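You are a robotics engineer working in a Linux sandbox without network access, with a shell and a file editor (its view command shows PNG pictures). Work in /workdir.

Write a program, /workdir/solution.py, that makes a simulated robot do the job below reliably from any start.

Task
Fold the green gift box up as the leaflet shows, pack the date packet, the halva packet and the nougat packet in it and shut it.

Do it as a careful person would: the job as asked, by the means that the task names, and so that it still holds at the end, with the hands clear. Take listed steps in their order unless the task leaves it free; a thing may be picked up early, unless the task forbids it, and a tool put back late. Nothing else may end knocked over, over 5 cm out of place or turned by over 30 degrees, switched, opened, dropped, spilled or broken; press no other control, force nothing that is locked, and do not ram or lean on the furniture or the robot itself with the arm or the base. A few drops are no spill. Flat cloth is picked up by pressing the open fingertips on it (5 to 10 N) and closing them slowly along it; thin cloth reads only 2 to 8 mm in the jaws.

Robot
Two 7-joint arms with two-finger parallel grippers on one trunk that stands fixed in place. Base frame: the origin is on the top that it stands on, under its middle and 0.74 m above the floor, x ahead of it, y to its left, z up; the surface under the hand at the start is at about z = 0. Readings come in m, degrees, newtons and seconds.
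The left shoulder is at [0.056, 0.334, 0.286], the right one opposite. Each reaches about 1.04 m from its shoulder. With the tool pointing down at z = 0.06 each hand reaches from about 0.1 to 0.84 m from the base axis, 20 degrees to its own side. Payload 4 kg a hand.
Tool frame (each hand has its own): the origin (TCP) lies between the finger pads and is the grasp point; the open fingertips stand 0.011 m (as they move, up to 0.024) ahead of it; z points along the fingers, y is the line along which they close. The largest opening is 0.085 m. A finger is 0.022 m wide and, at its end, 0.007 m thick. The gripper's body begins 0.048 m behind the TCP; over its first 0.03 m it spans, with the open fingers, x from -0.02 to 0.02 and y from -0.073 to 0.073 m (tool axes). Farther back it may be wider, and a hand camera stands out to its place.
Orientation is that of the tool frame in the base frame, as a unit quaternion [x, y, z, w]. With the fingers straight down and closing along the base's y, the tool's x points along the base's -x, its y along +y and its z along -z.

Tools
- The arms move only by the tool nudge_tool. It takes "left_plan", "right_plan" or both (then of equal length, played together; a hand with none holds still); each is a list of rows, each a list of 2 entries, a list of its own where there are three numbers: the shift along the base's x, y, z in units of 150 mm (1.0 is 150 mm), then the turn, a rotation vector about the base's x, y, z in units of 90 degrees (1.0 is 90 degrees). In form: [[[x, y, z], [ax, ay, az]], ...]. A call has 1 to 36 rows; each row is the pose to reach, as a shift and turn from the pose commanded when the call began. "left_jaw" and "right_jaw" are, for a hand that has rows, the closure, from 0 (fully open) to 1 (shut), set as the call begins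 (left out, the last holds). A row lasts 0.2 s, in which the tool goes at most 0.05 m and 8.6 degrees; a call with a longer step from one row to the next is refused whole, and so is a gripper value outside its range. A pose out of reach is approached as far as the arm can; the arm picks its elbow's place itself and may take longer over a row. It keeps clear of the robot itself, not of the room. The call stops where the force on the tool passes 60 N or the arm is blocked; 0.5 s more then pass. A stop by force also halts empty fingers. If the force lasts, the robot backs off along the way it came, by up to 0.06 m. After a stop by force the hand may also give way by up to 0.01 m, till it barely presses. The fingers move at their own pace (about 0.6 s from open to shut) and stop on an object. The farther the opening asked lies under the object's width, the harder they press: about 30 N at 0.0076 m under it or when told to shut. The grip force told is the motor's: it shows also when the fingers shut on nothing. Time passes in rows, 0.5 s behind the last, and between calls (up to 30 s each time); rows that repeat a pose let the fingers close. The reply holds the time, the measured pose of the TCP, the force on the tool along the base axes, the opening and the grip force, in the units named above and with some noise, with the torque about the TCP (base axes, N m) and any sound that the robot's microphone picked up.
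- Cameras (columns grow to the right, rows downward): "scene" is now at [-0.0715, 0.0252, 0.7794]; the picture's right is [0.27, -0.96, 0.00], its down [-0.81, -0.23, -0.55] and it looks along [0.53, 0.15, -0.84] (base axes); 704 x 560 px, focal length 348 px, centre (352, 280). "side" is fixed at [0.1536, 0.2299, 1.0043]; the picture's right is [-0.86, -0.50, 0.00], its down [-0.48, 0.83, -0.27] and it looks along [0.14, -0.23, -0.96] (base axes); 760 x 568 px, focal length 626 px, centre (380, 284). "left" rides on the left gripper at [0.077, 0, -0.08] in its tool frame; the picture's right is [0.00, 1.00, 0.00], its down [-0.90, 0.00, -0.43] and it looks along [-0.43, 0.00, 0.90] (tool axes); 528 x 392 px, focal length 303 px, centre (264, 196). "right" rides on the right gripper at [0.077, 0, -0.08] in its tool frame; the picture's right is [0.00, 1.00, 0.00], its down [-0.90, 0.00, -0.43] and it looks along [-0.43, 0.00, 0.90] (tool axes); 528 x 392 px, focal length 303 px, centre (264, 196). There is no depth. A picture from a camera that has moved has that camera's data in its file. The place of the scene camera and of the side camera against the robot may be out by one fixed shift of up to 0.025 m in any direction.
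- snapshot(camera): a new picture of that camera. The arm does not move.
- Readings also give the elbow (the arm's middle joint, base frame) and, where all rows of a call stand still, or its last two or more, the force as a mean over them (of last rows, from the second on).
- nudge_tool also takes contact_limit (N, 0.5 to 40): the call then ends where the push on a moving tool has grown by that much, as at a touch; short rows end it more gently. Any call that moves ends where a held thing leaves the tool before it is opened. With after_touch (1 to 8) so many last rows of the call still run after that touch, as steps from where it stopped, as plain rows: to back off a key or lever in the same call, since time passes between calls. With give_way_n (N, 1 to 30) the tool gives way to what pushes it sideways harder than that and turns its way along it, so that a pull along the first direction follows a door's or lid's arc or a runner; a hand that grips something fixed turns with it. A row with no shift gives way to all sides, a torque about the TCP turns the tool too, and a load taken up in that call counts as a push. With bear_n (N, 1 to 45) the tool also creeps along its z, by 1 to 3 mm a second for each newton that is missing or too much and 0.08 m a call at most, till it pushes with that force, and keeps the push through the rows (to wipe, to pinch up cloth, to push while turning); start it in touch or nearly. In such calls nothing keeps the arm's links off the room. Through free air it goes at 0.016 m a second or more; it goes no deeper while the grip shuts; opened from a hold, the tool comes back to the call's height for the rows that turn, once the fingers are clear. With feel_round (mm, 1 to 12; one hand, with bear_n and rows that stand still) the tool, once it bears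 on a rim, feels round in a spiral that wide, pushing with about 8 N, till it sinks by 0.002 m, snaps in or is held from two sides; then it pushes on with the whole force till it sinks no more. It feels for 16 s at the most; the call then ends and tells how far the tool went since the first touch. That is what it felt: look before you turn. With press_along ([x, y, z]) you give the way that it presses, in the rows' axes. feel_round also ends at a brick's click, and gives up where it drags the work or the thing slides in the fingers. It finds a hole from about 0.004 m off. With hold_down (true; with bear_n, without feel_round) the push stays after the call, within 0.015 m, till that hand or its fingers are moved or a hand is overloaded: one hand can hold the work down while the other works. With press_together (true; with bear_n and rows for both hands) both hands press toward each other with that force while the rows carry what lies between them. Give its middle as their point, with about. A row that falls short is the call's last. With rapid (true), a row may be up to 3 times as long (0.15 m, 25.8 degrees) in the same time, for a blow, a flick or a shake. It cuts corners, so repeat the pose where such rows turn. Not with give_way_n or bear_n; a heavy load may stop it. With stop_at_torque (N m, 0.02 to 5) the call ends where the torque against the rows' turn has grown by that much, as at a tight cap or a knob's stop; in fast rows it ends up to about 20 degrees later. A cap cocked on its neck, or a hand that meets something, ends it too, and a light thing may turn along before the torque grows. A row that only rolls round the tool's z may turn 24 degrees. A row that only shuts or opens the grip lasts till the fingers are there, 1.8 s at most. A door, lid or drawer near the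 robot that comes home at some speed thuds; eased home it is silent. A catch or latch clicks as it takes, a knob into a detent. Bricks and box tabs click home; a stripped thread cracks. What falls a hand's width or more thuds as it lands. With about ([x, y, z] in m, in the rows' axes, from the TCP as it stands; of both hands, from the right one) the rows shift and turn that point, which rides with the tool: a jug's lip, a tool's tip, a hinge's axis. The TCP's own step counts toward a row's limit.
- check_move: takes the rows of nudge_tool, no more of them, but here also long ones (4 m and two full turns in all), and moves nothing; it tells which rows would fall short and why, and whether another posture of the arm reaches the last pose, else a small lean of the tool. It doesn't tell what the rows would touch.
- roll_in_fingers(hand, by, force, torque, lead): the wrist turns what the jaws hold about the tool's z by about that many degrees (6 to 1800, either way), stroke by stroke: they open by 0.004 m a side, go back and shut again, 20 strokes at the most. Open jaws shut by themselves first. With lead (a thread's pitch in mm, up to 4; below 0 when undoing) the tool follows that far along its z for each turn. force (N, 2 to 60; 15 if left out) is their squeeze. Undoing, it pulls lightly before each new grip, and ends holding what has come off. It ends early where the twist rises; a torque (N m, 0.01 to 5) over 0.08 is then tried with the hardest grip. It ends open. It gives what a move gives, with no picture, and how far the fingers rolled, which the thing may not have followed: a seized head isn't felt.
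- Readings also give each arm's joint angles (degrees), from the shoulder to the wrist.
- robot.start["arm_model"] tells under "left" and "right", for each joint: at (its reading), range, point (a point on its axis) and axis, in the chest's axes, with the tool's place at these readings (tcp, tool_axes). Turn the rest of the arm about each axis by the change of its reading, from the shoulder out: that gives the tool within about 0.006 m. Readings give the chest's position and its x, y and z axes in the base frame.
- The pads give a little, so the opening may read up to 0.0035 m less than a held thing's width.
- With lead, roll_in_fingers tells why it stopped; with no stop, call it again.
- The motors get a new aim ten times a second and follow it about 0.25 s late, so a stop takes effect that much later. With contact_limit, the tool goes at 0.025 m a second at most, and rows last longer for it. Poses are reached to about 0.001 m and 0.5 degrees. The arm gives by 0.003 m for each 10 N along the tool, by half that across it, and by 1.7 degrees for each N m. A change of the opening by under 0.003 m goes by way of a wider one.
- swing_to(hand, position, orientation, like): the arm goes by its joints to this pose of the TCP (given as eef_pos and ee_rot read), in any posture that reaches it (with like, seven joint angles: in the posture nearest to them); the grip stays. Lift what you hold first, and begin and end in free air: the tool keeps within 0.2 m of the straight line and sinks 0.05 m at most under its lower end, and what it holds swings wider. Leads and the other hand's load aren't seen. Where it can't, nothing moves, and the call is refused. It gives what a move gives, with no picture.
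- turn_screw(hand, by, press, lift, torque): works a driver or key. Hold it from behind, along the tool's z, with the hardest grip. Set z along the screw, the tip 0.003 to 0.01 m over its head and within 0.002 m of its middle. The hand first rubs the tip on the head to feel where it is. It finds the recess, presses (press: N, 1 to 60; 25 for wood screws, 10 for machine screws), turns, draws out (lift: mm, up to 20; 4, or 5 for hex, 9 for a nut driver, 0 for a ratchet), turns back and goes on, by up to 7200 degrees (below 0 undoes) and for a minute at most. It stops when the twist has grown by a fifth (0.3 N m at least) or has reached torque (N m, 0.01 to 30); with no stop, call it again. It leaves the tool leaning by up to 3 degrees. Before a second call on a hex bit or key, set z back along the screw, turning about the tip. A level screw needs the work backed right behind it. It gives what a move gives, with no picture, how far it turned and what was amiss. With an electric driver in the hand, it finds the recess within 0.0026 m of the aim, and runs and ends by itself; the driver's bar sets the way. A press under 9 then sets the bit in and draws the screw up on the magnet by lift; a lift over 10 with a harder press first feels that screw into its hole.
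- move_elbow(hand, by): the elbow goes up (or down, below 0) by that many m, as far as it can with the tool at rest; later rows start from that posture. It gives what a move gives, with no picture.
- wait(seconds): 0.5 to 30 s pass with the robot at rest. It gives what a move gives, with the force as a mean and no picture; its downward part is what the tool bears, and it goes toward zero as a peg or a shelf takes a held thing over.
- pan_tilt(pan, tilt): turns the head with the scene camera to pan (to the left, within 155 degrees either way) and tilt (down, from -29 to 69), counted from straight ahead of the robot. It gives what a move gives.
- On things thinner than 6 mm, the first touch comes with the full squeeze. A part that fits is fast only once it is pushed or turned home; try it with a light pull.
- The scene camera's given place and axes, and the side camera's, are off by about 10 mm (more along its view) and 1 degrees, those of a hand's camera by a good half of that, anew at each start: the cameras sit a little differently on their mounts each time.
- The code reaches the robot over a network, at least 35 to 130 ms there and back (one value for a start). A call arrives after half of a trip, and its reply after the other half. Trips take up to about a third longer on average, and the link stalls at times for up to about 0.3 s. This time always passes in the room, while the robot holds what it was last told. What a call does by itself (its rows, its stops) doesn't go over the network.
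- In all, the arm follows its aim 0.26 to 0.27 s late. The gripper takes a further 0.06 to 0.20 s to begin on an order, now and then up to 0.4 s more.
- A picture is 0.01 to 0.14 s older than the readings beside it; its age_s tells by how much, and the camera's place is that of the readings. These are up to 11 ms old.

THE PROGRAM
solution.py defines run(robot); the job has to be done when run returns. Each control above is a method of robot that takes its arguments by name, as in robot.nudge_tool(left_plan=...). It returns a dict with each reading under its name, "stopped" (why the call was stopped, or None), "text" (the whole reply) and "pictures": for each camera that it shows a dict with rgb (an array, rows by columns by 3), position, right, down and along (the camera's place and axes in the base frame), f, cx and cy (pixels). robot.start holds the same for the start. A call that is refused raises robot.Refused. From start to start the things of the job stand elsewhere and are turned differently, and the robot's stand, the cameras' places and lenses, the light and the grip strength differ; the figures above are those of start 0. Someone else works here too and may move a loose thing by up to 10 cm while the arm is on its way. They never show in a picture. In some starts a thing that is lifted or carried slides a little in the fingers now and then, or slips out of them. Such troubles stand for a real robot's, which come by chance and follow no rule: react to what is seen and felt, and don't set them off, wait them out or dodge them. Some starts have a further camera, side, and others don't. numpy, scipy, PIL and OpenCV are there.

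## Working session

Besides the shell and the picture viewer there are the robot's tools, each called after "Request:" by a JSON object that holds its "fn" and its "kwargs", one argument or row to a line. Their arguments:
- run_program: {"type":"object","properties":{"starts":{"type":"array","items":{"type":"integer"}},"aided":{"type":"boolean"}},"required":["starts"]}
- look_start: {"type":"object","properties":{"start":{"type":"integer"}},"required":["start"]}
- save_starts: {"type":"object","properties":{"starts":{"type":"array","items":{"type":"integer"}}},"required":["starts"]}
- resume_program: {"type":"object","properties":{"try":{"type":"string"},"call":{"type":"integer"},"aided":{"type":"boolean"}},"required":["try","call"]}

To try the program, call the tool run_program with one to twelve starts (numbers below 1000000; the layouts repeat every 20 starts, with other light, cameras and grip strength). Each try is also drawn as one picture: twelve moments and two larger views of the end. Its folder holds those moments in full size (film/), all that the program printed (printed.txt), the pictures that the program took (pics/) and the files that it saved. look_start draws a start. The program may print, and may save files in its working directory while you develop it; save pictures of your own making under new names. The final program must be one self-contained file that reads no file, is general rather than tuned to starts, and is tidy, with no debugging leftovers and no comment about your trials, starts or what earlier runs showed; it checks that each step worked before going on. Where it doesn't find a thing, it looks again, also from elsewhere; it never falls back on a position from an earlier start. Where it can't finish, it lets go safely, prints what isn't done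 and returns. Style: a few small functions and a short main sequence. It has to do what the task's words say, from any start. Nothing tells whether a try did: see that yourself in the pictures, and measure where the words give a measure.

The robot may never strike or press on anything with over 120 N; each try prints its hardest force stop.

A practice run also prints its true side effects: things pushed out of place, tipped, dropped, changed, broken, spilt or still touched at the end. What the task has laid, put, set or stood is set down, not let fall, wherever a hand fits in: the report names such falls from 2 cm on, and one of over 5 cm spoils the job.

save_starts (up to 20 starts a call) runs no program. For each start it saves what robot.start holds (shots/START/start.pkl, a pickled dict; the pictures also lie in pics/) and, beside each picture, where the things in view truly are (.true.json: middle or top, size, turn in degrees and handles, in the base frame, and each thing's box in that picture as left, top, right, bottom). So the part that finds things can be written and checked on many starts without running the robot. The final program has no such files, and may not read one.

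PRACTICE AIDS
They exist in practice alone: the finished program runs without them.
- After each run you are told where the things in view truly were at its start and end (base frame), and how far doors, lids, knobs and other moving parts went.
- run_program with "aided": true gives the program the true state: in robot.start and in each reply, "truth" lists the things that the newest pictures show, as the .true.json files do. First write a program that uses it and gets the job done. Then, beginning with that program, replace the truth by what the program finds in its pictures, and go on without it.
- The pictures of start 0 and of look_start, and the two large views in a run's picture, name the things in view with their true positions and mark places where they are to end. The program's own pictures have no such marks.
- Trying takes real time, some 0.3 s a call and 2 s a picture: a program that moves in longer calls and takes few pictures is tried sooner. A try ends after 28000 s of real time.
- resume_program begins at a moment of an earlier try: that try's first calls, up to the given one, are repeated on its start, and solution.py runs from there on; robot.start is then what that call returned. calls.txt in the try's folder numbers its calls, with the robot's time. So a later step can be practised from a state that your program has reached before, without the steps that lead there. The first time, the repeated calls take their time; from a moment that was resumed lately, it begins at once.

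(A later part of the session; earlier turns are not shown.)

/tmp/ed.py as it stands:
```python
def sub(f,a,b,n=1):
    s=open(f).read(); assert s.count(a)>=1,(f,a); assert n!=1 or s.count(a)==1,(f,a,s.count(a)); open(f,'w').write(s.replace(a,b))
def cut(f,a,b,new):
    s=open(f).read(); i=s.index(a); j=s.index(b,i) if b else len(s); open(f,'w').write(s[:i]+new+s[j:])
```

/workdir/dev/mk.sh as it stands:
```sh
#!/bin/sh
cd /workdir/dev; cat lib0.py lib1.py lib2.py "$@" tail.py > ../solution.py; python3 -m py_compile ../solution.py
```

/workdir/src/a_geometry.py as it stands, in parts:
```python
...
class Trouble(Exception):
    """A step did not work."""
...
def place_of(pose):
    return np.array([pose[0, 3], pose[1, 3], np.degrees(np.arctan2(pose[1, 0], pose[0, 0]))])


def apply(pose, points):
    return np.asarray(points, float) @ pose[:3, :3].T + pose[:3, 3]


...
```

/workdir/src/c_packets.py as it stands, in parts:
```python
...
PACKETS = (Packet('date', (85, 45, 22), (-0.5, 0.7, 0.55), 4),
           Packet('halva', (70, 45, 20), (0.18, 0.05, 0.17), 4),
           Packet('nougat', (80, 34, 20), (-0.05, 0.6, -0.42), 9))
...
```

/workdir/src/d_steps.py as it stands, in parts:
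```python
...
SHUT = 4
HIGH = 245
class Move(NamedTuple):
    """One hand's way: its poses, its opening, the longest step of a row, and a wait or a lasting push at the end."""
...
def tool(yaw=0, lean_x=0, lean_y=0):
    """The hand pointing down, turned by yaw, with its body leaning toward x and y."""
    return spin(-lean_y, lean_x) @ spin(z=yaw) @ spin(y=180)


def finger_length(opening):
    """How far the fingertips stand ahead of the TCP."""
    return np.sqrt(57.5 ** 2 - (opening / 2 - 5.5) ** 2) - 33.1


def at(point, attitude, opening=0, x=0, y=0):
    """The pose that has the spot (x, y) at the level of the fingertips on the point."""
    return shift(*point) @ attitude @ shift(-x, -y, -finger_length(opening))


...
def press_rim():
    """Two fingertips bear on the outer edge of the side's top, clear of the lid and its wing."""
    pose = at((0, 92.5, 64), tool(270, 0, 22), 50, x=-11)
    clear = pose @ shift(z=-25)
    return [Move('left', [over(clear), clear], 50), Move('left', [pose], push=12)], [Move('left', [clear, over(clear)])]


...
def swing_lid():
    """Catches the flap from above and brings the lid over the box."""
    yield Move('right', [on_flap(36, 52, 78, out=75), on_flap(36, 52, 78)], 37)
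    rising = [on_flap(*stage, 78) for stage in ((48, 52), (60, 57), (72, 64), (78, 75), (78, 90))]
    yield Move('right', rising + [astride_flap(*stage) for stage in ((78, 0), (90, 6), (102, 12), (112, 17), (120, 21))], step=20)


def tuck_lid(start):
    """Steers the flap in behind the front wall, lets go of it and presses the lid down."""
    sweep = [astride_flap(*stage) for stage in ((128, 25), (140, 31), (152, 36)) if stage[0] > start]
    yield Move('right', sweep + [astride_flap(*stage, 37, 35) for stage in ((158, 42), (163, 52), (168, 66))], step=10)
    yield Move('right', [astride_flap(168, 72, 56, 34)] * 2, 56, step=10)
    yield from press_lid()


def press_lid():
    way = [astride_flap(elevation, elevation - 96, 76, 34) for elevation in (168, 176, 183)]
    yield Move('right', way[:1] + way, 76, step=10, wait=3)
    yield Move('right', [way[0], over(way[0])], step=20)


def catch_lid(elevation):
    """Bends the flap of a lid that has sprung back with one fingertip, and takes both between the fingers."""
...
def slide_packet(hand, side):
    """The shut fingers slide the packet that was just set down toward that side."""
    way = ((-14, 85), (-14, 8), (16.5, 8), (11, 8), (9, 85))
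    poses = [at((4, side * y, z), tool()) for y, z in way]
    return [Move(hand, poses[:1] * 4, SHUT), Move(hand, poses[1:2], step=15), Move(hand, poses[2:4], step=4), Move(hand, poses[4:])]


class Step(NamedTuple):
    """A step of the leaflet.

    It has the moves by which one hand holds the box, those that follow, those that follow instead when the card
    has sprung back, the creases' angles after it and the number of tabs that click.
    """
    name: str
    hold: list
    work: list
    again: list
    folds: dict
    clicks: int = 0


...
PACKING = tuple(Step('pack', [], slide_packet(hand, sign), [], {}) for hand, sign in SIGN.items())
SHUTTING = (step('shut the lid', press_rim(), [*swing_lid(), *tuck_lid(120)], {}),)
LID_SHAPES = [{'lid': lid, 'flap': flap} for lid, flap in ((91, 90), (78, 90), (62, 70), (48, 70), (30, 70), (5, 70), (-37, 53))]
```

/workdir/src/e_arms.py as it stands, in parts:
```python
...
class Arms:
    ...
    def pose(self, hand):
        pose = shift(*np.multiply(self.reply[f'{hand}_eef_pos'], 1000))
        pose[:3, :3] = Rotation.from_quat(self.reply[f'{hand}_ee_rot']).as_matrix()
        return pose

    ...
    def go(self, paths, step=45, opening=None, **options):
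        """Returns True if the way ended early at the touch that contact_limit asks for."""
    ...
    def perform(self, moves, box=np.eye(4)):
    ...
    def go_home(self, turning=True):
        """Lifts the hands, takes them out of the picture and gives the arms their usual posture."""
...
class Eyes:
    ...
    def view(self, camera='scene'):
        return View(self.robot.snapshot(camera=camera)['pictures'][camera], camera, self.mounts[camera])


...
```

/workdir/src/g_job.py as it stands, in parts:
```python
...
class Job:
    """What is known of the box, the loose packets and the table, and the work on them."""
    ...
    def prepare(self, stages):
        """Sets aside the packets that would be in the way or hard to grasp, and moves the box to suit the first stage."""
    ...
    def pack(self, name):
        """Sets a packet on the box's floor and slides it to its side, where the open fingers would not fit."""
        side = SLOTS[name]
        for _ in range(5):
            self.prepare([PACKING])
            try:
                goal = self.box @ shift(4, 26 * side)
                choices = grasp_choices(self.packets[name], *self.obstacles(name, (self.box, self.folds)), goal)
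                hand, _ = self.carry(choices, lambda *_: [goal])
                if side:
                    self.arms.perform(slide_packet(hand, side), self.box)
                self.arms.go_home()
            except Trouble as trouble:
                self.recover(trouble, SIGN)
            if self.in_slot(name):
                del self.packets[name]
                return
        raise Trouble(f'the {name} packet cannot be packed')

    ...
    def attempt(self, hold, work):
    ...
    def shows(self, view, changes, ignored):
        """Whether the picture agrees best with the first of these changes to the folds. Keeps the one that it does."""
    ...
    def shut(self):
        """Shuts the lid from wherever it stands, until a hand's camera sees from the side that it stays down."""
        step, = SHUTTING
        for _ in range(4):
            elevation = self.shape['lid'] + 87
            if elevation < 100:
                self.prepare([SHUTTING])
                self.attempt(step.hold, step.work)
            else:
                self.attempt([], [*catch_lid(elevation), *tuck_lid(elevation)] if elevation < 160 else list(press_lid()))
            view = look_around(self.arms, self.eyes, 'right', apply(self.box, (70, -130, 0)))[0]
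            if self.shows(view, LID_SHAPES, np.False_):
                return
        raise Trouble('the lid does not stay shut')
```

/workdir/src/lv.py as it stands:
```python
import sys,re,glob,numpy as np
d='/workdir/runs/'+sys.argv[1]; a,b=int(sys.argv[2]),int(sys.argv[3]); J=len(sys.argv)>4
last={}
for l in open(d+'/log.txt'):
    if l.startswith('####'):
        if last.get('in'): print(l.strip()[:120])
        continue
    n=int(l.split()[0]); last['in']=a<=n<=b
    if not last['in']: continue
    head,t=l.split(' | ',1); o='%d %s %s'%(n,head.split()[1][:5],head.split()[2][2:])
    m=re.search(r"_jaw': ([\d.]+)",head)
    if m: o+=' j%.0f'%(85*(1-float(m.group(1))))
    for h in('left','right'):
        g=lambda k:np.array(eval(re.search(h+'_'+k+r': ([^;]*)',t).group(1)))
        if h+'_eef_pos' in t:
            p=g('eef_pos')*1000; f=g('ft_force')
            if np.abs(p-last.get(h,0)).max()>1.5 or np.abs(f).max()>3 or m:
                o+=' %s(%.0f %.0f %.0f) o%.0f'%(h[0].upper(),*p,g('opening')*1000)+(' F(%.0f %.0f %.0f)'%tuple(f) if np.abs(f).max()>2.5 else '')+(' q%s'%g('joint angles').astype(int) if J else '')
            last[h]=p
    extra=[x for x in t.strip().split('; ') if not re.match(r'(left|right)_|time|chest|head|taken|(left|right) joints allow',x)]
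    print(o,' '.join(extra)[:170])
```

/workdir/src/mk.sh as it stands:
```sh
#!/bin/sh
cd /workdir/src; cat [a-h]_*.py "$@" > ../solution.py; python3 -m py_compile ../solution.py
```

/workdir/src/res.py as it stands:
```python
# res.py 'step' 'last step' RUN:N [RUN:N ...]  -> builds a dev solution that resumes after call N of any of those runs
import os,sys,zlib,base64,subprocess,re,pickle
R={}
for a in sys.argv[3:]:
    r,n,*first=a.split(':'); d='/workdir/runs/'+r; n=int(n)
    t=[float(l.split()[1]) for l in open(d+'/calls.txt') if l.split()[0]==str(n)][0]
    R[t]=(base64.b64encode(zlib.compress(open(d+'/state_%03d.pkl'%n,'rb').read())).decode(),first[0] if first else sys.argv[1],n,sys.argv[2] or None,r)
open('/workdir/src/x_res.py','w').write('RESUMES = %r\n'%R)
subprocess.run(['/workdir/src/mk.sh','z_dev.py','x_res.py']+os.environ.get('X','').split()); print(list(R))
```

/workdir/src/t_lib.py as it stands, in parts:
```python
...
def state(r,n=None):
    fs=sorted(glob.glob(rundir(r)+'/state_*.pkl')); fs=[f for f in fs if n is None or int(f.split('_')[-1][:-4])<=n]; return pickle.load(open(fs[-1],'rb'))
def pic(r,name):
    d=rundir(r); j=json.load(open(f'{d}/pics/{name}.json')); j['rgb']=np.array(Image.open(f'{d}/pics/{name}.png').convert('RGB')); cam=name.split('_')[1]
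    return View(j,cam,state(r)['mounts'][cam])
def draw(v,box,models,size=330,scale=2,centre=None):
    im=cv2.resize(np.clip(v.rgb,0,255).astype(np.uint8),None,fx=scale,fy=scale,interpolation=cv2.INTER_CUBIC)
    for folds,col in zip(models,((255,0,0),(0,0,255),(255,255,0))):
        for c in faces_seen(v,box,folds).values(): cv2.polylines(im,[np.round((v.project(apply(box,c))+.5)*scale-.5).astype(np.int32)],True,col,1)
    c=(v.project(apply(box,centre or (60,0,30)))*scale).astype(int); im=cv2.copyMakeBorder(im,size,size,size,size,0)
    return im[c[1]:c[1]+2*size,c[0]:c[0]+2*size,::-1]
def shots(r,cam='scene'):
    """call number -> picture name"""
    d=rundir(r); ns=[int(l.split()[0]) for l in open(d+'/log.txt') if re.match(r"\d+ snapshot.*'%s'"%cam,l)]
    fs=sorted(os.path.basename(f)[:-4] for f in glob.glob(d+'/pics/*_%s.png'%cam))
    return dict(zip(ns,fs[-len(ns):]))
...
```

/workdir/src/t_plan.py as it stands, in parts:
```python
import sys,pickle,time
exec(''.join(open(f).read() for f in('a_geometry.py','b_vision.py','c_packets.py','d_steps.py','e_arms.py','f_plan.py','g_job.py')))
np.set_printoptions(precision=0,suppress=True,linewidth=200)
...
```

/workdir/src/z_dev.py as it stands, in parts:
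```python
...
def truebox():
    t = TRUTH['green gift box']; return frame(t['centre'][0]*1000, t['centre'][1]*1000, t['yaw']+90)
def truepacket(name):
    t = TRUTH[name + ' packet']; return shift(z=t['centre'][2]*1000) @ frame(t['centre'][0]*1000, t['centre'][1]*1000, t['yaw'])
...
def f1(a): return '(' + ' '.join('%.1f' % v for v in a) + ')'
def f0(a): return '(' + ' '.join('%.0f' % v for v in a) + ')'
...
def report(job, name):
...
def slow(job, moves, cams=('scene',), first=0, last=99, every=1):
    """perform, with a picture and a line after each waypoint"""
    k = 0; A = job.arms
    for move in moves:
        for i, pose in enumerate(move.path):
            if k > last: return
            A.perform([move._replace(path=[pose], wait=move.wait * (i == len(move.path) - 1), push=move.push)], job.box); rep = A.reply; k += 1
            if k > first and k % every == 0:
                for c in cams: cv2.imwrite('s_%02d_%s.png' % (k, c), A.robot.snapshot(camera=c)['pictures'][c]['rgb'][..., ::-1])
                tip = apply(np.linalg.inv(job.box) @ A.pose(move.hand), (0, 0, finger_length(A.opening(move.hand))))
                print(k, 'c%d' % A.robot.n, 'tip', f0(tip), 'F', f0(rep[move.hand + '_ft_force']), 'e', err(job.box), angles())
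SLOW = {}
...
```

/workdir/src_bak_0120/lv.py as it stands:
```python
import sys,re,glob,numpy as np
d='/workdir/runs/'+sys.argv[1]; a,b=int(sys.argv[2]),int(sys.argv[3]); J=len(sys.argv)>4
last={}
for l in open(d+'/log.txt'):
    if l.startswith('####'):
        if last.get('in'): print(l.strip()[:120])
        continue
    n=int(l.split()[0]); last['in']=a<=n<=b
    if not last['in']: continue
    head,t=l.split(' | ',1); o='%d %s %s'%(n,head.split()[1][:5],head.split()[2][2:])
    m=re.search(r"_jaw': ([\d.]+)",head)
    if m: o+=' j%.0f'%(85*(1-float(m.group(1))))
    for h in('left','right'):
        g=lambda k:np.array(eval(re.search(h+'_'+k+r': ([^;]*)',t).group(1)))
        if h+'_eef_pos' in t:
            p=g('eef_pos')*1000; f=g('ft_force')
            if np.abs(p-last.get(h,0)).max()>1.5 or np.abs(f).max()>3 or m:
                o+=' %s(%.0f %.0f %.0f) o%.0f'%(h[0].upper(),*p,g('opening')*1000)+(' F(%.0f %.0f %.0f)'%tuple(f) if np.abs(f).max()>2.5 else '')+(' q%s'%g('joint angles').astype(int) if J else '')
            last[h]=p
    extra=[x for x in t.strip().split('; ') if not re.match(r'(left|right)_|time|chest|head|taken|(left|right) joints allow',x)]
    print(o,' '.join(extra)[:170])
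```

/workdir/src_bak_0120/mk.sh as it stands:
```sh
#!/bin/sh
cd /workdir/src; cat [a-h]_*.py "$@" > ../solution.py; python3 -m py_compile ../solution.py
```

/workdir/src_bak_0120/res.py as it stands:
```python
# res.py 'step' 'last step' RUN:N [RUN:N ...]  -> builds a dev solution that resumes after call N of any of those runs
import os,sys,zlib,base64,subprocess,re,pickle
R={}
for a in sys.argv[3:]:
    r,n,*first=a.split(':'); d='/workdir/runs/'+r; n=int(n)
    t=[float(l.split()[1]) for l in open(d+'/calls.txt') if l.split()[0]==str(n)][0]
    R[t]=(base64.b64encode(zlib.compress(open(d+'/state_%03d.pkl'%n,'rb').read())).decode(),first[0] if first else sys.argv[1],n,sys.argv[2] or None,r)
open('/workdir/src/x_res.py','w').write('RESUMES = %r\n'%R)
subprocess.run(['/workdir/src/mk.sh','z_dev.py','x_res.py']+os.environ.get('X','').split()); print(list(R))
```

View /workdir/runs/067_start79/film.png

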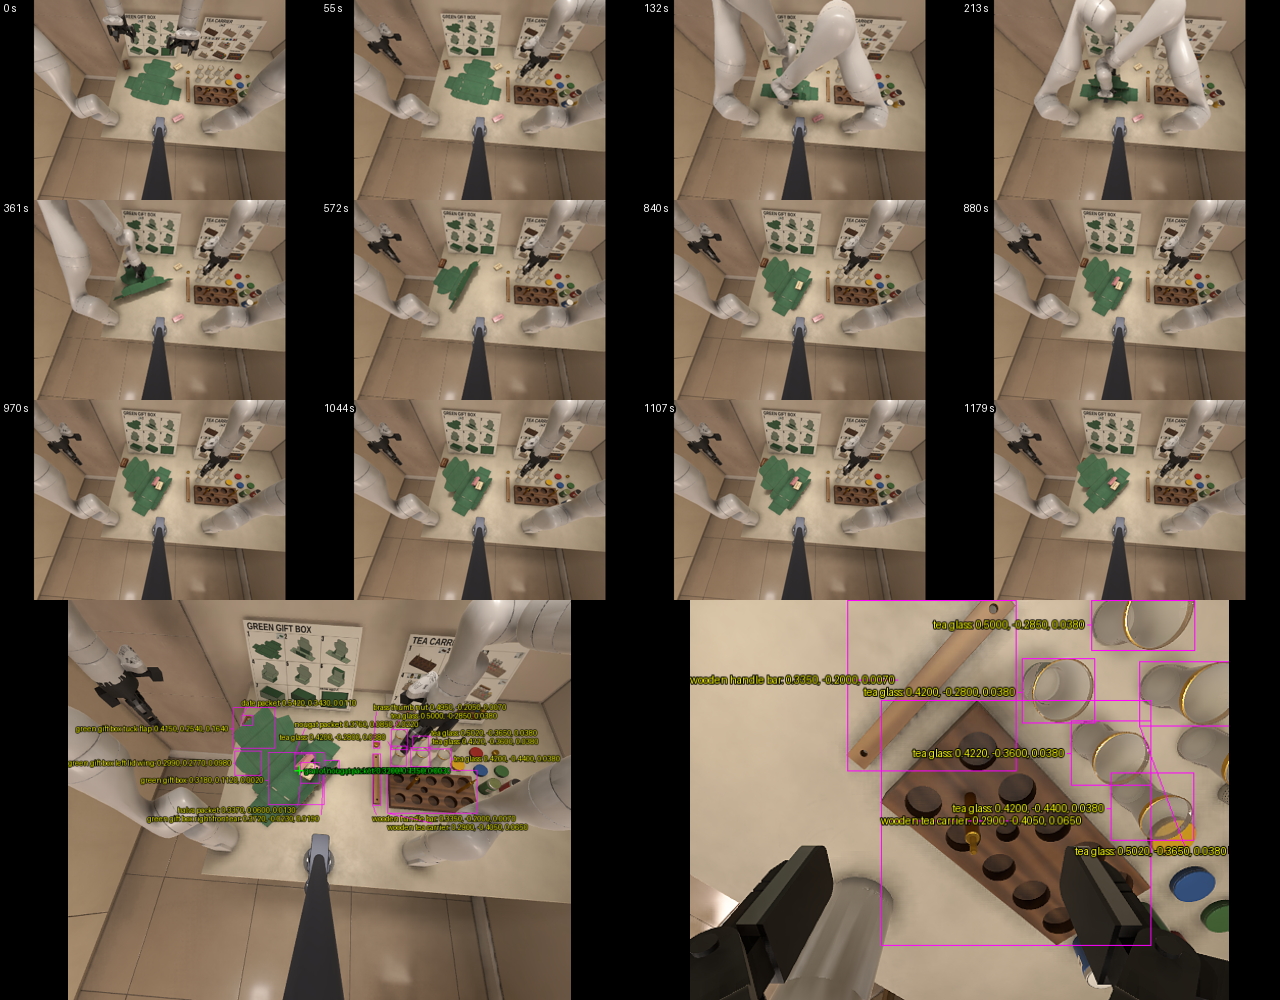

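```bash
cd /workdir/runs; head -70 065_start79/calls.txt | cut -c1-60 | paste - - - | column -t | head -30; diff <(head -352 065_start79/calls.txt) <(head -352 067_start79/calls.txt) | head; cat 067_start79/printed.txt | head -5; cd ../src; python3 lv.py 065_start79 27 50 | cut -c1-130
```

```text
5,15c5,15
< 5 15.8 s snapshot
< 6 21.4 s nudge_tool
< 7 21.5 s snapshot
< 8 25.3 s nudge_tool
< 9 25.4 s snapshot
< 10 28.4 s nudge_tool
< 11 28.6 s snapshot
< 12 29.4 s nudge_tool
< 13 32.4 s nudge_tool
  354 grip nougat left 0.90 (1.4 0.3 0.0)
down 367 o34.0 d(338.9 -99.8) h(-31.5 -44.7) n(6.5 -63.9) (6 -61 31)
open 370 o38.9 d(338.9 -99.8) h(-31.5 -44.7) n(11.0 -64.1) (6 -62 31)
up 373 o38.9 d(338.9 -99.8) h(-31.5 -44.7) n(11.0 -64.1) (5 -62 99)
  379 search nougat (375 61 155)
27 snaps None 
#### 27 t52 look at the table: (325 75 -11) e(0.1 0.7 0.0)  () c0
28 snaps None 
29 nudge 72.0 j0 L(468 172 24) o0 F(1 3 5) R(330 -250 250) o85 
30 nudge 75.2 j0 L(468 171 24) o0 F(0 3 5) R(421 -65 24) o0 F(-0 -2 6) 
31 nudge 78.5 L(408 217 24) o0 F(2 -2 7) R(406 -19 24) o0 F(2 -3 6) 
32 nudge 80.7 L(369 308 246) o0 R(406 -19 24) o0 F(2 -3 5) 
33 nudge 82.9 R(367 -106 245) o0 
34 nudge 83.8 
35 nudge 85.7 L(349 522 247) o0 R(328 -250 250) o0 
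36 swing 86.5 L(350 519 250) o0 
37 swing 88.3 
38 snaps None 
#### tow (285 100 0) off (1 -4 -0)
39 snaps None 
40 nudge 103.6 j4 L(311 97 51) o4 R(330 -250 250) o0 
41 nudge 104.4 L(311 97 29) o3 F(-1 1 4) 
42 nudge 106.3 L(310 97 28) o2 F(-5 3 24) 
43 snaps None 
44 nudge 112.1 j85 L(310 97 28) o2 F(-4 3 24) R(149 98 86) o85 
45 nudge 113.2 j85 L(310 97 28) o2 F(-4 3 23) R(148 98 17) o85 
46 nudge 116.6 L(312 96 28) o2 F(-2 2 27) R(161 98 11) o85 F(-7 1 2) 
47 nudge 119.6 L(313 96 28) o2 F(0 1 24) R(210 96 52) o85 F(-4 -1 -0) 
48 nudge 121.4 L(313 96 28) o2 F(0 2 25) R(248 97 32) o86 F(-11 -5 19) 
49 wait 132.0 L(313 96 28) o2 F(0 2 25) R(252 97 27) o86 F(-4 -2 8) 
50 nudge 133.7 L(313 96 28) o2 F(-0 1 25) R(195 96 50) o85 bash: column: command not found
```

```bash
cd /workdir/src; cat > x4.py <<'EOF'
def where(job, hand, tag):
    job.eyes.view()
    print(tag, job.arms.robot.n, 'o%.1f' % job.arms.opening(hand), ' '.join(p.name[0] + f1(place_of(np.linalg.inv(truebox()) @ truepacket(p.name))[:2]) for p in PACKETS), f0(apply(np.linalg.inv(truebox()) @ job.arms.pose(hand), (0, 0, finger_length(34)))), f0(job.arms.reply[hand + '_ft_force']))
def shut(job):
    A = job.arms; job.eyes.view(); hand = 'right'
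    for z, opening in ((13, 39), (13, 39), (11, 39), (9, 39)):
        n = truepacket('nougat'); y = place_of(np.linalg.inv(truebox()) @ n)[1]
        P = lambda z: truebox() @ at((6, y, z), tool(), 34)
        A.go({hand: [P(200), P(80)]}, opening=39); A.go({hand: [P(z)]}, 10); where(job, hand, 'down')
        A.go({hand: [P(z)] * 4}, opening=25); where(job, hand, 'grip')
        A.go({hand: [P(z)] * 3}, opening=opening); where(job, hand, 'open')
        A.go({hand: [P(80)]}, 15)
    A.go_home()
    step, = SHUTTING
    job.prepare([SHUTTING]); report(job, 'ready'); job.arms.perform(step.hold, job.box)
    slow(job, step.work, ('scene',), 9); job.arms.go_home(); job.eyes.view()
Job.shut = shut
EOF
X=x4.py python3 res.py 'shut the lid' 'shut the lid' 063_start56:387
```

```text
[901.8]
```

Request:
{"fn": "resume_program", "kwargs": {
  "try": "063_start56",
  "call": 387,
  "aided": true
}}

```text
start 56: the program ran to its end; ended at 996 s after 96 calls; force stops 0; side effects: none; picture: runs/068_start56/film.png
truly, at the start (base frame, m): green gift box middle [0.297, 0.141, 0.002], turned -99.0 degrees; date packet middle [0.477, 0.322, 0.011], turned 157.0 degrees; green gift box inside top [0.301, 0.14, 0.003], turned -99.0 degrees; halva packet middle [0.465, -0.127, 0.01], turned 126.0 degrees; nougat packet middle [0.137, -0.078, 0.01], turned 40.0 degrees; green gift box left back ear middle [0.401, 0.247, 0.002], turned to 0.0 degrees (shut 90.0, open 0.0); green gift box left lid wing middle [0.487, 0.221, 0.002], turned to 0.0 degrees (shut 90.0, open 0.0); green gift box left inner wall middle [0.326, 0.33, 0.002], turned to 0.0 degrees (shut 90.0, open 0.0); green gift box left wall top middle [0.322, 0.299, 0.002], turned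 to 0.0 degrees (shut 90.0, open 0.0); green gift box left outer wall middle [0.317, 0.267, 0.002], turned to -0.0 degrees (shut 90.0, open 0.0); green gift box back wall middle [0.384, 0.127, 0.002], turned to -0.0 degrees (shut 90.0, open 0.0); green gift box lid middle [0.47, 0.114, 0.002], turned to -0.0 degrees (shut 90.0, open 0.0); green gift box left front ear middle [0.23, 0.273, 0.002], turned to -0.0 degrees (shut 90.0, open 0.0); green gift box right back ear middle [0.364, 0.008, 0.002], turned to 0.0 degrees (shut 90.0, open 0.0); green gift box right inner wall middle [0.268, -0.049, 0.002], turned to 0.0 degrees (shut 90.0, open 0.0); green gift box right wall top middle [0.273, -0.017, 0.002], turned to 0.0 degrees (shut 90.0, open 0.0)
truly, at the end (base frame, m): green gift box middle [0.304, 0.113, 0.002], turned -110.0 degrees; date packet middle [0.333, 0.168, 0.014], turned 160.0 degrees; green gift box inside top [0.308, 0.112, 0.003], turned -110.0 degrees; halva packet middle [0.296, 0.073, 0.013], turned 160.0 degrees; nougat packet middle [0.317, 0.122, 0.013], turned -20.0 degrees; tea glass middle [0.42, -0.28, 0.038], turned 0.0 degrees; wooden handle bar middle [0.335, -0.2, 0.007], turned 0.0 degrees; tea glass middle [0.422, -0.36, 0.038], turned 0.0 degrees; tea glass middle [0.5, -0.285, 0.038], turned 0.0 degrees; wooden tea carrier middle [0.29, -0.405, 0.065], turned -90.0 degrees; brass thumb nut middle [0.495, -0.205, 0.007], turned 0.0 degrees; tea glass middle [0.502, -0.365, 0.038], turned 0.0 degrees; tea glass middle [0.42, -0.44, 0.038], turned 0.0 degrees; tea glass middle [0.5, -0.445, 0.038], turned 0.0 degrees; green gift box right wall top middle [0.272, 0.023, 0.06], turned to 88.2 degrees (shut 90.0, open 0.0);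 green gift box right outer wall middle [0.271, 0.02, 0.031], turned to 89.5 degrees (shut 90.0, open 0.0)
truly, parts that move: green gift box left back ear turns from 90 (shut) to 0 (open) degrees: 0 at the start, 0 to 0 on the way, 0 at the end; green gift box left lid wing turns from 90 (shut) to 0 (open) degrees: 0 at the start, 0 to 91.8 on the way, 91.5 at the end; green gift box left inner wall turns from 90 (shut) to 0 (open) degrees: 0 at the start, 0 to 88.7 on the way, 88.7 at the end; green gift box left wall top turns from 90 (shut) to 0 (open) degrees: 0 at the start, 0 to 90.8 on the way, 90.6 at the end; green gift box left outer wall turns from 90 (shut) to 0 (open) degrees: -0 at the start, -0 to 90.1 on the way, 89.5 at the end; green gift box back wall turns from 90 (shut) to 0 (open) degrees: -0 at the start, -0 to 86.9 on the way, 86.9 at the end; green gift box lid turns from 90 (shut) to 0 (open) degrees: -0 at the start, -33.1 to 95.4 on the way, 95.3 at the end; green gift box left front ear turns from 90 (shut) to 0 (open) degrees: -0 at the start, -0 to -0 on the way, -0 at the end
down 391 o40.2 d(7.3 44.2) h(5.2 -40.7) n(8.8 2.1) (5 7 22) (-0 1 17)
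grip 393 o26.7 d(7.8 40.1) h(5.2 -40.7) n(8.9 -1.0) (6 7 24) (0 1 19)
open 395 o39.3 d(7.3 44.2) h(5.2 -40.7) n(8.9 -1.0) (6 7 25) (0 0 -0)
down 399 o40.6 d(7.3 44.2) h(5.2 -40.7) n(8.9 -1.0) (5 3 23) (-1 1 18)
grip 401 o25.9 d(7.2 47.3) h(5.4 -35.3) n(9.3 6.6) (5 2 23) (-2 -2 18)
open 403 o38.8 d(7.5 49.6) h(5.2 -40.7) n(9.0 7.5) (5 1 23) (-1 -1 -1)
down 407 o40.6 d(7.5 49.6) h(5.2 -40.7) n(9.0 7.5) (6 13 22) (-1 -0 20)
grip 409 o25.4 d(8.1 50.8) h(6.2 -40.3) n(9.8 11.0) (6 10 23) (-0 -4 23)
open 411 o41.3 d(8.5 58.4) h(6.5 -41.3) n(10.2 10.1) (6 12 19) (2 2 12)
down 416 o40.0 d(8.5 58.4) h(6.5 -41.3) n(9.8 11.0) (6 13 17) (-1 0 15)
grip 418 o34.2 d(8.2 59.4) h(6.5 -41.3) n(10.1 13.2) (6 13 19) (-2 -3 18)
open 420 o38.7 d(8.4 61.6) h(6.5 -41.3) n(9.5 12.0) (6 12 18) (0 0 -0)
426 t942 ready: (308 115 -21) e(-4.3 -3.0 0.7) bw=85 fw=90 l=-33 liw=88 llw=92 low=90 lwt=91 riw=91 rlw=92 row=90 rwt=88 tf=52 () c0 
10 c440 tip (28 -35 151) F (-2 0 5) e (-4.3 -3.0 0.7) l=21 tf=115
11 c442 tip (13 -35 143) F (-2 -1 3) e (-4.3 -3.0 0.7) l=30
12 c444 tip (2 -35 134) F (-3 -2 4) e (-3.0 -3.6 0.7) l=38
13 c446 tip (-6 -34 125) F (-1 0 3) e (-3.0 -3.6 0.7) l=44
14 c448 tip (-16 -35 109) F (-3 -1 3) e (-3.0 -3.6 0.7) l=53
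15 c450 tip (-24 -34 93) F (-3 0 4) e (-3.0 -3.6 0.7) l=64
16 c452 tip (-28 -34 85) F (-4 0 4) e (-3.0 -3.6 0.7) l=70 tf=111
17 c454 tip (-31 -34 80) F (-4 2 4) e (-3.0 -3.6 0.7) l=76 tf=105
18 c456 tip (-34 -34 76) F (-3 2 3) e (-3.0 -3.6 0.7) l=81 tf=94
19 c458 tip (-41 -35 76) F (2 -1 3) e (-3.0 -3.6 0.7) 
20 c460 tip (-41 -35 76) F (2 -2 2) e (-3.0 -3.6 0.7) 
21 c462 tip (-51 -35 75) F (2 -1 3) e (-3.0 -3.6 0.7) 
22 c464 tip (-51 -35 75) F (3 -2 2) e (-3.0 -3.6 0.7) 
23 c466 tip (-54 -35 64) F (-0 -0 3) e (-3.0 -3.6 0.7) l=88 tf=91
24 c469 tip (-54 -35 54) F (-2 -0 2) e (-3.0 -3.6 0.7) l=95 tf=84
25 c471 tip (-52 -35 75) F (0 0 1) e (-3.0 -3.6 0.7) 
26 c473 tip (-52 -35 232) F (0 0 -0) e (-3.0 -3.6 0.7) 
27 c476 tip (0 111 83) F (0 -0 -1) e (-3.0 -3.6 0.7) 
28 c478 tip (-0 113 226) F (1 0 -0) e (-3.0 -3.6 0.7) 
483 t996 shut the lid: (308 115 -21) e(-3.0 -3.6 0.7)  () c0 
The box is folded, packed and shut.
```

```bash
cd /workdir/src; cat > /tmp/sh5.py <<'EOF'
exec(open('/workdir/src/t_lib.py').read())
ims=[]
S=state('063_start56',387)
for r,k in (('063_start56',323),('063_start56',349),('063_start56',387),('068_start56',None)):
    sh=shots(r); k=max(q for q in sh if q<=k) if k else min(sh); v=pic(r,sh[k]); ims.append(draw(v,S['box'],[],size=200,scale=4,centre=(0,0,20)))
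cv2.imwrite('/workdir/v/sh.png',np.hstack(ims))
EOF
python3 /tmp/sh5.py; python3 lv.py 063_start56 349 387 | cut -c1-110 | head -50
```

```text
349 snaps None 
#### 349 t836 pack the halva packet: (306 113 -21) e(-3.5 -2.9 0.8)  (0) c4 d(8 57 -179) h(5 -50 178)
350 snaps None 
351 check None every row is in reach
352 nudge 843.8 j56 L(350 520 250) o3 R(137 -78 246) o56 
353 nudge 845.0 j56 L(350 520 250) o3 R(138 -79 153) o56 
354 snaps None 
355 nudge 846.4 R(138 -78 67) o56 
356 nudge 848.6 R(137 -79 40) o56 stopped in row 4 (right hand): the force on the tool changed by as much as w
357 nudge 850.2 j18 L(350 520 270) o18 R(137 -78 40) o56 
358 nudge 851.9 j48 L(350 520 249) o49 R(137 -78 40) o56 
359 nudge 853.5 j71 L(350 520 250) o49 R(137 -79 60) o71 
360 nudge 856.8 j85 L(350 520 250) o49 R(138 -79 246) o84 
361 nudge 857.6 
362 nudge 862.7 R(330 -250 250) o84 
363 swing 863.5 
364 swing 864.5 
#### recovered
365 snaps None 
366 snaps None 
367 check None every row is in reach
368 nudge 871.7 j56 L(350 520 250) o49 R(208 -94 245) o56 
369 nudge 873.2 j56 L(350 520 250) o49 R(200 -86 151) o56 
370 snaps None 
371 nudge 874.6 R(200 -86 66) o56 
372 nudge 876.6 R(201 -86 32) o56 
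373 nudge 878.5 j25 L(350 520 250) o49 R(201 -86 32) o34 
#### grip nougat right 0.86 (1.4 -0.6 0.0)
374 nudge 879.9 R(201 -86 123) o34 
375 nudge 880.8 
376 nudge 882.4 R(256 13 121) o34 
377 nudge 884.3 R(310 110 121) o34 
378 nudge 885.1 
379 nudge 889.6 R(310 111 35) o34 stopped in row 10 (right hand): the force on the tool changed by as much as 
380 nudge 891.2 j39 L(350 520 250) o49 R(310 111 35) o39 
381 nudge 893.1 R(310 110 122) o39 
382 nudge 894.3 R(310 110 245) o39 
383 nudge 898.1 R(330 -250 250) o39 
384 swing 899.0 
385 swing 901.0 
386 snaps None 
387 snaps None 
#### 387 t901 pack the nougat packet: (306 113 -21) e(-3.1 -3.0 0.6)  (0) c4 d(9 58 180) h(5 -52 178) n(8 3 -1
```

View /workdir/v/sh.png

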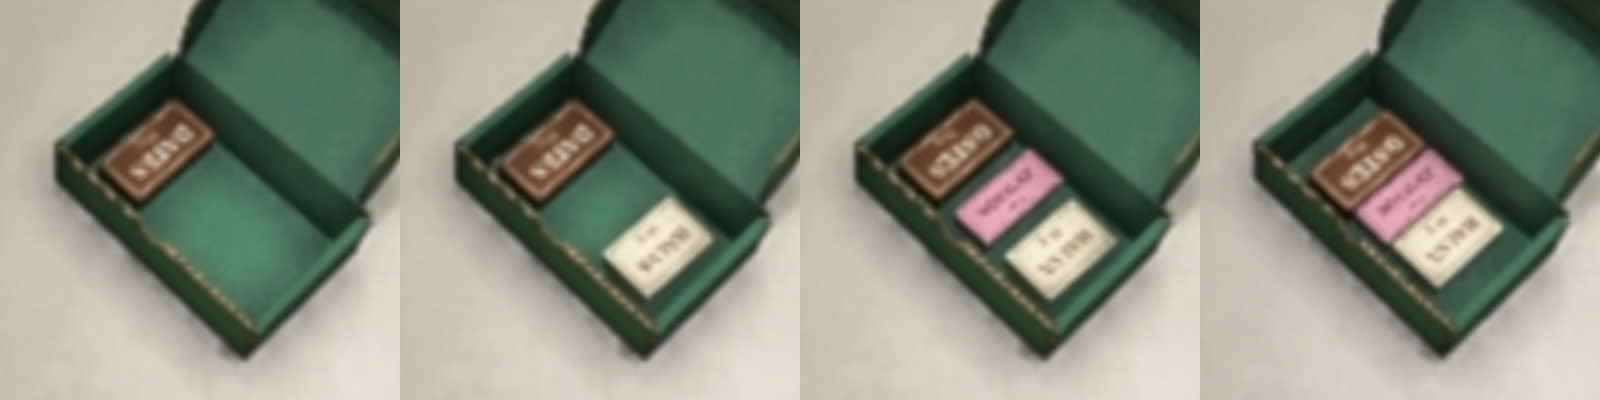

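```bash
cd /workdir/src; cat > /tmp/e1.py <<'EOF'
exec(open('/tmp/ed.py').read())
sub('d_steps.py','''class Step(NamedTuple):''','''def gather_packets(hand):
    """The shut fingertips bear on each outer packet and draw it away from the side, where a wing comes down."""
    for side, top in ((1, 25), (-1, 23)):
        way = ((52, 85), (52, top + 8), (52, top - 2), (43, top - 2), (43, 85))
        poses = [at((4, side * y, z), tool()) for y, z in way]
        yield from (Move(hand, poses[:1] * 3 + poses[1:2], SHUT), Move(hand, poses[2:4], step=3), Move(hand, poses[4:]))


class Step(NamedTuple):''')
cut('d_steps.py','SHUTTING = ',None,'''SHUTTING = (step('shut the lid', press_rim(), [*swing_lid(), *tuck_lid(120)], {}),)
LID_SHAPES = [{'lid': lid, 'flap': flap} for lid, flap in ((95, 90), (85, 90), (74, 90), (60, 55), (46, 55), (30, 55), (5, 55), (-37, 53))]
''')
sub('g_job.py','''                if side:
                    self.arms.perform(slide_packet(hand, side), self.box)
''','''                self.arms.perform(slide_packet(hand, side) if side else gather_packets(hand), self.box)
''')
cut('g_job.py','''        step, = SHUTTING
        for _ in range(4):''','''        raise Trouble('the lid does''','''        hold, release = press_rim()
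        for _ in range(4):
            elevation = self.shape['lid'] + 87
            if elevation < 100:
                self.prepare([SHUTTING])
                work = [*swing_lid(), *tuck_lid(120)]
            else:
                work = [*catch_lid(elevation), *tuck_lid(elevation)] if elevation < 155 else [*press_lid()]
            self.attempt(hold, work + release)
            self.arms.go({'right': [self.box @ at((70, -110, HIGH), tool(-237))]}, opening=85)
            view = self.eyes.view('right')
            self.arms.go_home()
            if self.shows(view, LID_SHAPES, np.False_):
                return
''')
EOF
python3 /tmp/e1.py; grep -E '^####' ../runs/065_start73/log.txt | cut -c6-150; python3 lv.py 065_start73 118 150 | cut -c1-150
```

```text
search nougat (93 62 17)
37 t75 look at the table: (354 125 33) e(-1.6 0.4 -0.0)  () c0 
grip date left 0.90 (-0.2 -1.0 0.0)
aside date (170 0 -60) 1.1
grip nougat right 0.84 (0.5 -0.1 0.0)
aside nougat (90 80 -150) 0.0
grip halva right 0.83 (-0.1 -0.5 -1.0)
aside halva (110 160 -30) 0.9
tow (330 180 36) off (-0 -11 2)
125 t314 raise the front wall: (340 173 38) e(-2.6 0.6 0.3) fw=92 lfe=-31 rfe=-31 (137 791 2018 10556) c0 
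end
118 nudge 300.9 L(361 189 28) o0 F(-0 4 23) R(334 3 246) o85 
119 nudge 302.2 L(360 189 60) o4 stopped in row 3 (left hand): the held thing left the tool the commanded pose is now the measured one
120 nudge 303.8 L(356 188 247) o4 
121 nudge 304.6 
122 nudge 309.8 L(349 521 251) o4 R(331 -250 252) o85 
123 swing 311.9 L(350 520 250) o4 
124 swing 313.9 R(330 -250 250) o85 
125 snaps None 
#### 125 t314 raise the front wall: (340 173 38) e(-2.6 0.6 0.3) fw=92 lfe=-31 rfe=-31 (137 791 2018 10556) c0
126 snaps None 
127 nudge 330.6 j4 L(350 520 250) o4 R(318 156 244) o4 
128 nudge 333.0 j4 L(350 520 250) o4 R(315 155 56) o4 
129 nudge 334.0 R(316 155 31) o4 
130 nudge 335.8 R(317 156 27) o1 F(-4 -7 28) 
131 snaps None 
132 nudge 340.9 j85 L(579 358 20) o85 R(317 156 27) o1 F(-5 -8 29) 
133 nudge 344.7 L(572 352 12) o85 F(3 4 0) R(317 156 27) o1 F(-4 -8 28) 
134 nudge 348.1 L(460 264 201) o85 R(317 156 26) o1 F(-4 -8 29) 
135 nudge 349.4 j4 L(444 251 212) o5 R(317 156 27) o1 F(-4 -8 28) 
136 nudge 354.4 L(443 252 219) o5 R(317 156 27) o1 F(-5 -7 29) 
137 nudge 355.6 L(409 227 208) o5 R(317 156 27) o1 F(-4 -7 28) 
138 nudge 356.8 j85 L(404 223 195) o85 R(317 157 27) o1 F(-3 -7 29) 
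139 nudge 361.8 L(403 224 59) o85 R(317 157 27) o1 F(-4 -7 28) 
140 nudge 362.8 L(400 219 52) o85 R(317 157 27) o1 F(-4 -6 28) 
141 nudge 365.0 L(368 194 17) o86 F(6 6 10) R(317 157 27) o1 F(-5 -8 28) 
142 wait 375.5 L(368 194 17) o86 F(7 7 12) R(317 157 27) o1 F(-4 -7 28) 
143 nudge 377.3 L(413 228 44) o85 R(317 157 26) o1 F(-4 -6 28) 
144 nudge 379.9 L(536 324 246) o85 R(317 157 26) o1 F(-3 -6 27) 
145 nudge 380.9 R(319 157 69) o4 F(2 2 7) stopped in row 3 (right hand): the held thing left the tool the commanded pose is now the measured one
146 nudge 383.1 R(317 154 240) o4 
147 nudge 384.7 
148 nudge 389.7 L(350 521 251) o85 R(329 -254 246) o4 
149 swing 390.8 
150 swing 392.5 R(330 -250 250) o4 
```

View /workdir/runs/065_start73/film.png

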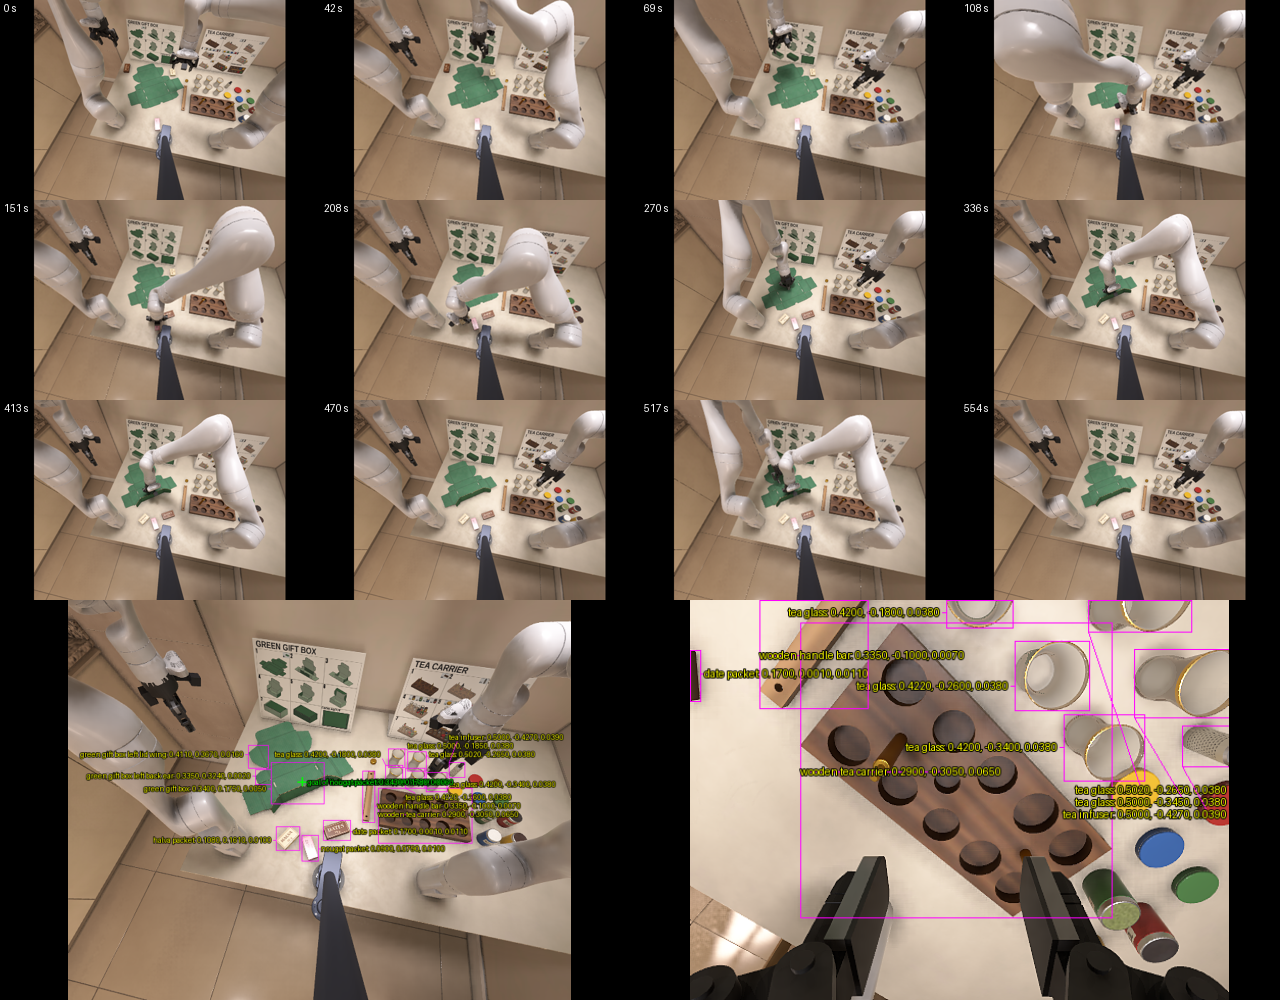

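```bash
cd /workdir/src; cat > /tmp/sh5.py <<'EOF'
exec(open('/workdir/src/t_lib.py').read())
r='065_start73'; S=state(r); sh=shots(r); print(sh)
ims=[draw(pic(r,sh[k]),S['box'],[m],size=260,scale=2.6,centre=(80,0,20)) for k,m in ((125,S['folds']),(131,S['folds']),(151,S['folds']))]
ims+= [draw(pic(r,sh[k]),S['box'],[],size=260,scale=2.6,centre=(80,0,20)) for k in list(sh)[-3:]]
cv2.imwrite('/workdir/v/sh.png',np.vstack([np.hstack(ims[:3]),np.hstack(ims[3:])]))
EOF
python3 /tmp/sh5.py; python3 lv.py 065_start73 155 162 | cut -c1-150;  python3 lv.py 065_start60 62 78 | cut -c1-150; ls ../runs/065_start73/film
```

```text
{5: '007_scene', 26: '033_scene', 27: '034_scene', 38: '048_scene', 57: '074_scene', 76: '097_scene', 95: '120_scene', 105: '132_scene', 106: '133_scene', 110: '138_scene', 125: '155_scene', 126: '156_scene', 131: '162_scene', 151: '184_scene', 152: '185_scene', 157: '190_scene', 177: '212_scene', 178: '213_scene', 183: '218_scene', 202: '239_scene'}
155 nudge 411.6 L(350 520 251) o85 R(322 157 29) o4 
156 nudge 413.4 R(322 158 26) o2 F(-4 -10 29) 
157 snaps None 
158 nudge 418.6 j85 L(583 359 17) o85 R(322 158 26) o2 F(-3 -8 28) 
159 nudge 422.4 L(571 351 11) o85 R(323 158 26) o2 F(-4 -8 28) 
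160 nudge 425.8 L(460 267 200) o85 R(322 158 27) o2 F(-4 -7 28) 
161 nudge 427.2 j4 L(443 255 210) o5 R(322 158 27) o2 F(-4 -7 27) 
162 nudge 432.2 L(444 254 218) o5 R(322 159 27) o2 F(-3 -7 27) 
62 nudge 177.8 L(350 520 250) o4 R(260 102 27) o2 F(-3 -7 29) 
63 snaps None 
64 nudge 183.7 j85 L(595 101 91) o85 R(260 102 27) o2 F(-2 -6 28) 
65 nudge 184.7 j85 L(596 100 20) o85 R(260 102 27) o2 F(-2 -7 29) 
66 nudge 188.5 L(584 103 12) o85 F(4 1 0) R(260 102 27) o2 F(-2 -6 28) 
67 nudge 192.0 L(442 102 201) o85 R(260 102 27) o2 F(-3 -6 29) 
68 nudge 193.5 j4 L(422 101 211) o0 R(260 102 27) o2 F(-2 -7 29) 
69 nudge 194.7 R(260 102 27) o2 F(-3 -6 29) stopped in row 3 (left hand): the held thing left the tool the commanded pose is now the measured one
70 nudge 199.7 L(421 101 218) o4 R(260 102 26) o2 F(-2 -6 28) 
71 nudge 201.3 L(377 102 207) o1 R(260 102 26) o2 F(-2 -5 29) 
72 nudge 202.6 j85 L(373 101 195) o85 R(260 102 26) o2 F(-3 -5 28) 
73 nudge 207.6 L(372 104 56) o85 R(260 103 26) o2 F(-2 -7 28) 
74 nudge 208.6 L(366 102 51) o85 F(3 0 1) R(260 103 26) o2 F(-2 -6 29) 
75 nudge 210.9 L(328 102 31) o86 F(10 3 43) R(260 103 27) o2 F(-3 -6 29) 
76 wait 221.5 L(324 102 26) o86 F(7 3 33) R(259 103 27) o2 F(-4 -6 28) 
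77 nudge 223.3 L(381 101 43) o85 R(260 103 27) o2 F(-3 -6 29) 
78 nudge 226.5 L(538 102 244) o85 R(260 103 27) o2 F(-2 -6 28) 
00_0s.png
01_42s.png
02_69s.png
03_108s.png
04_151s.png
05_208s.png
06_270s.png
07_336s.png
08_413s.png
09_470s.png
10_517s.png
11_554s.png
```

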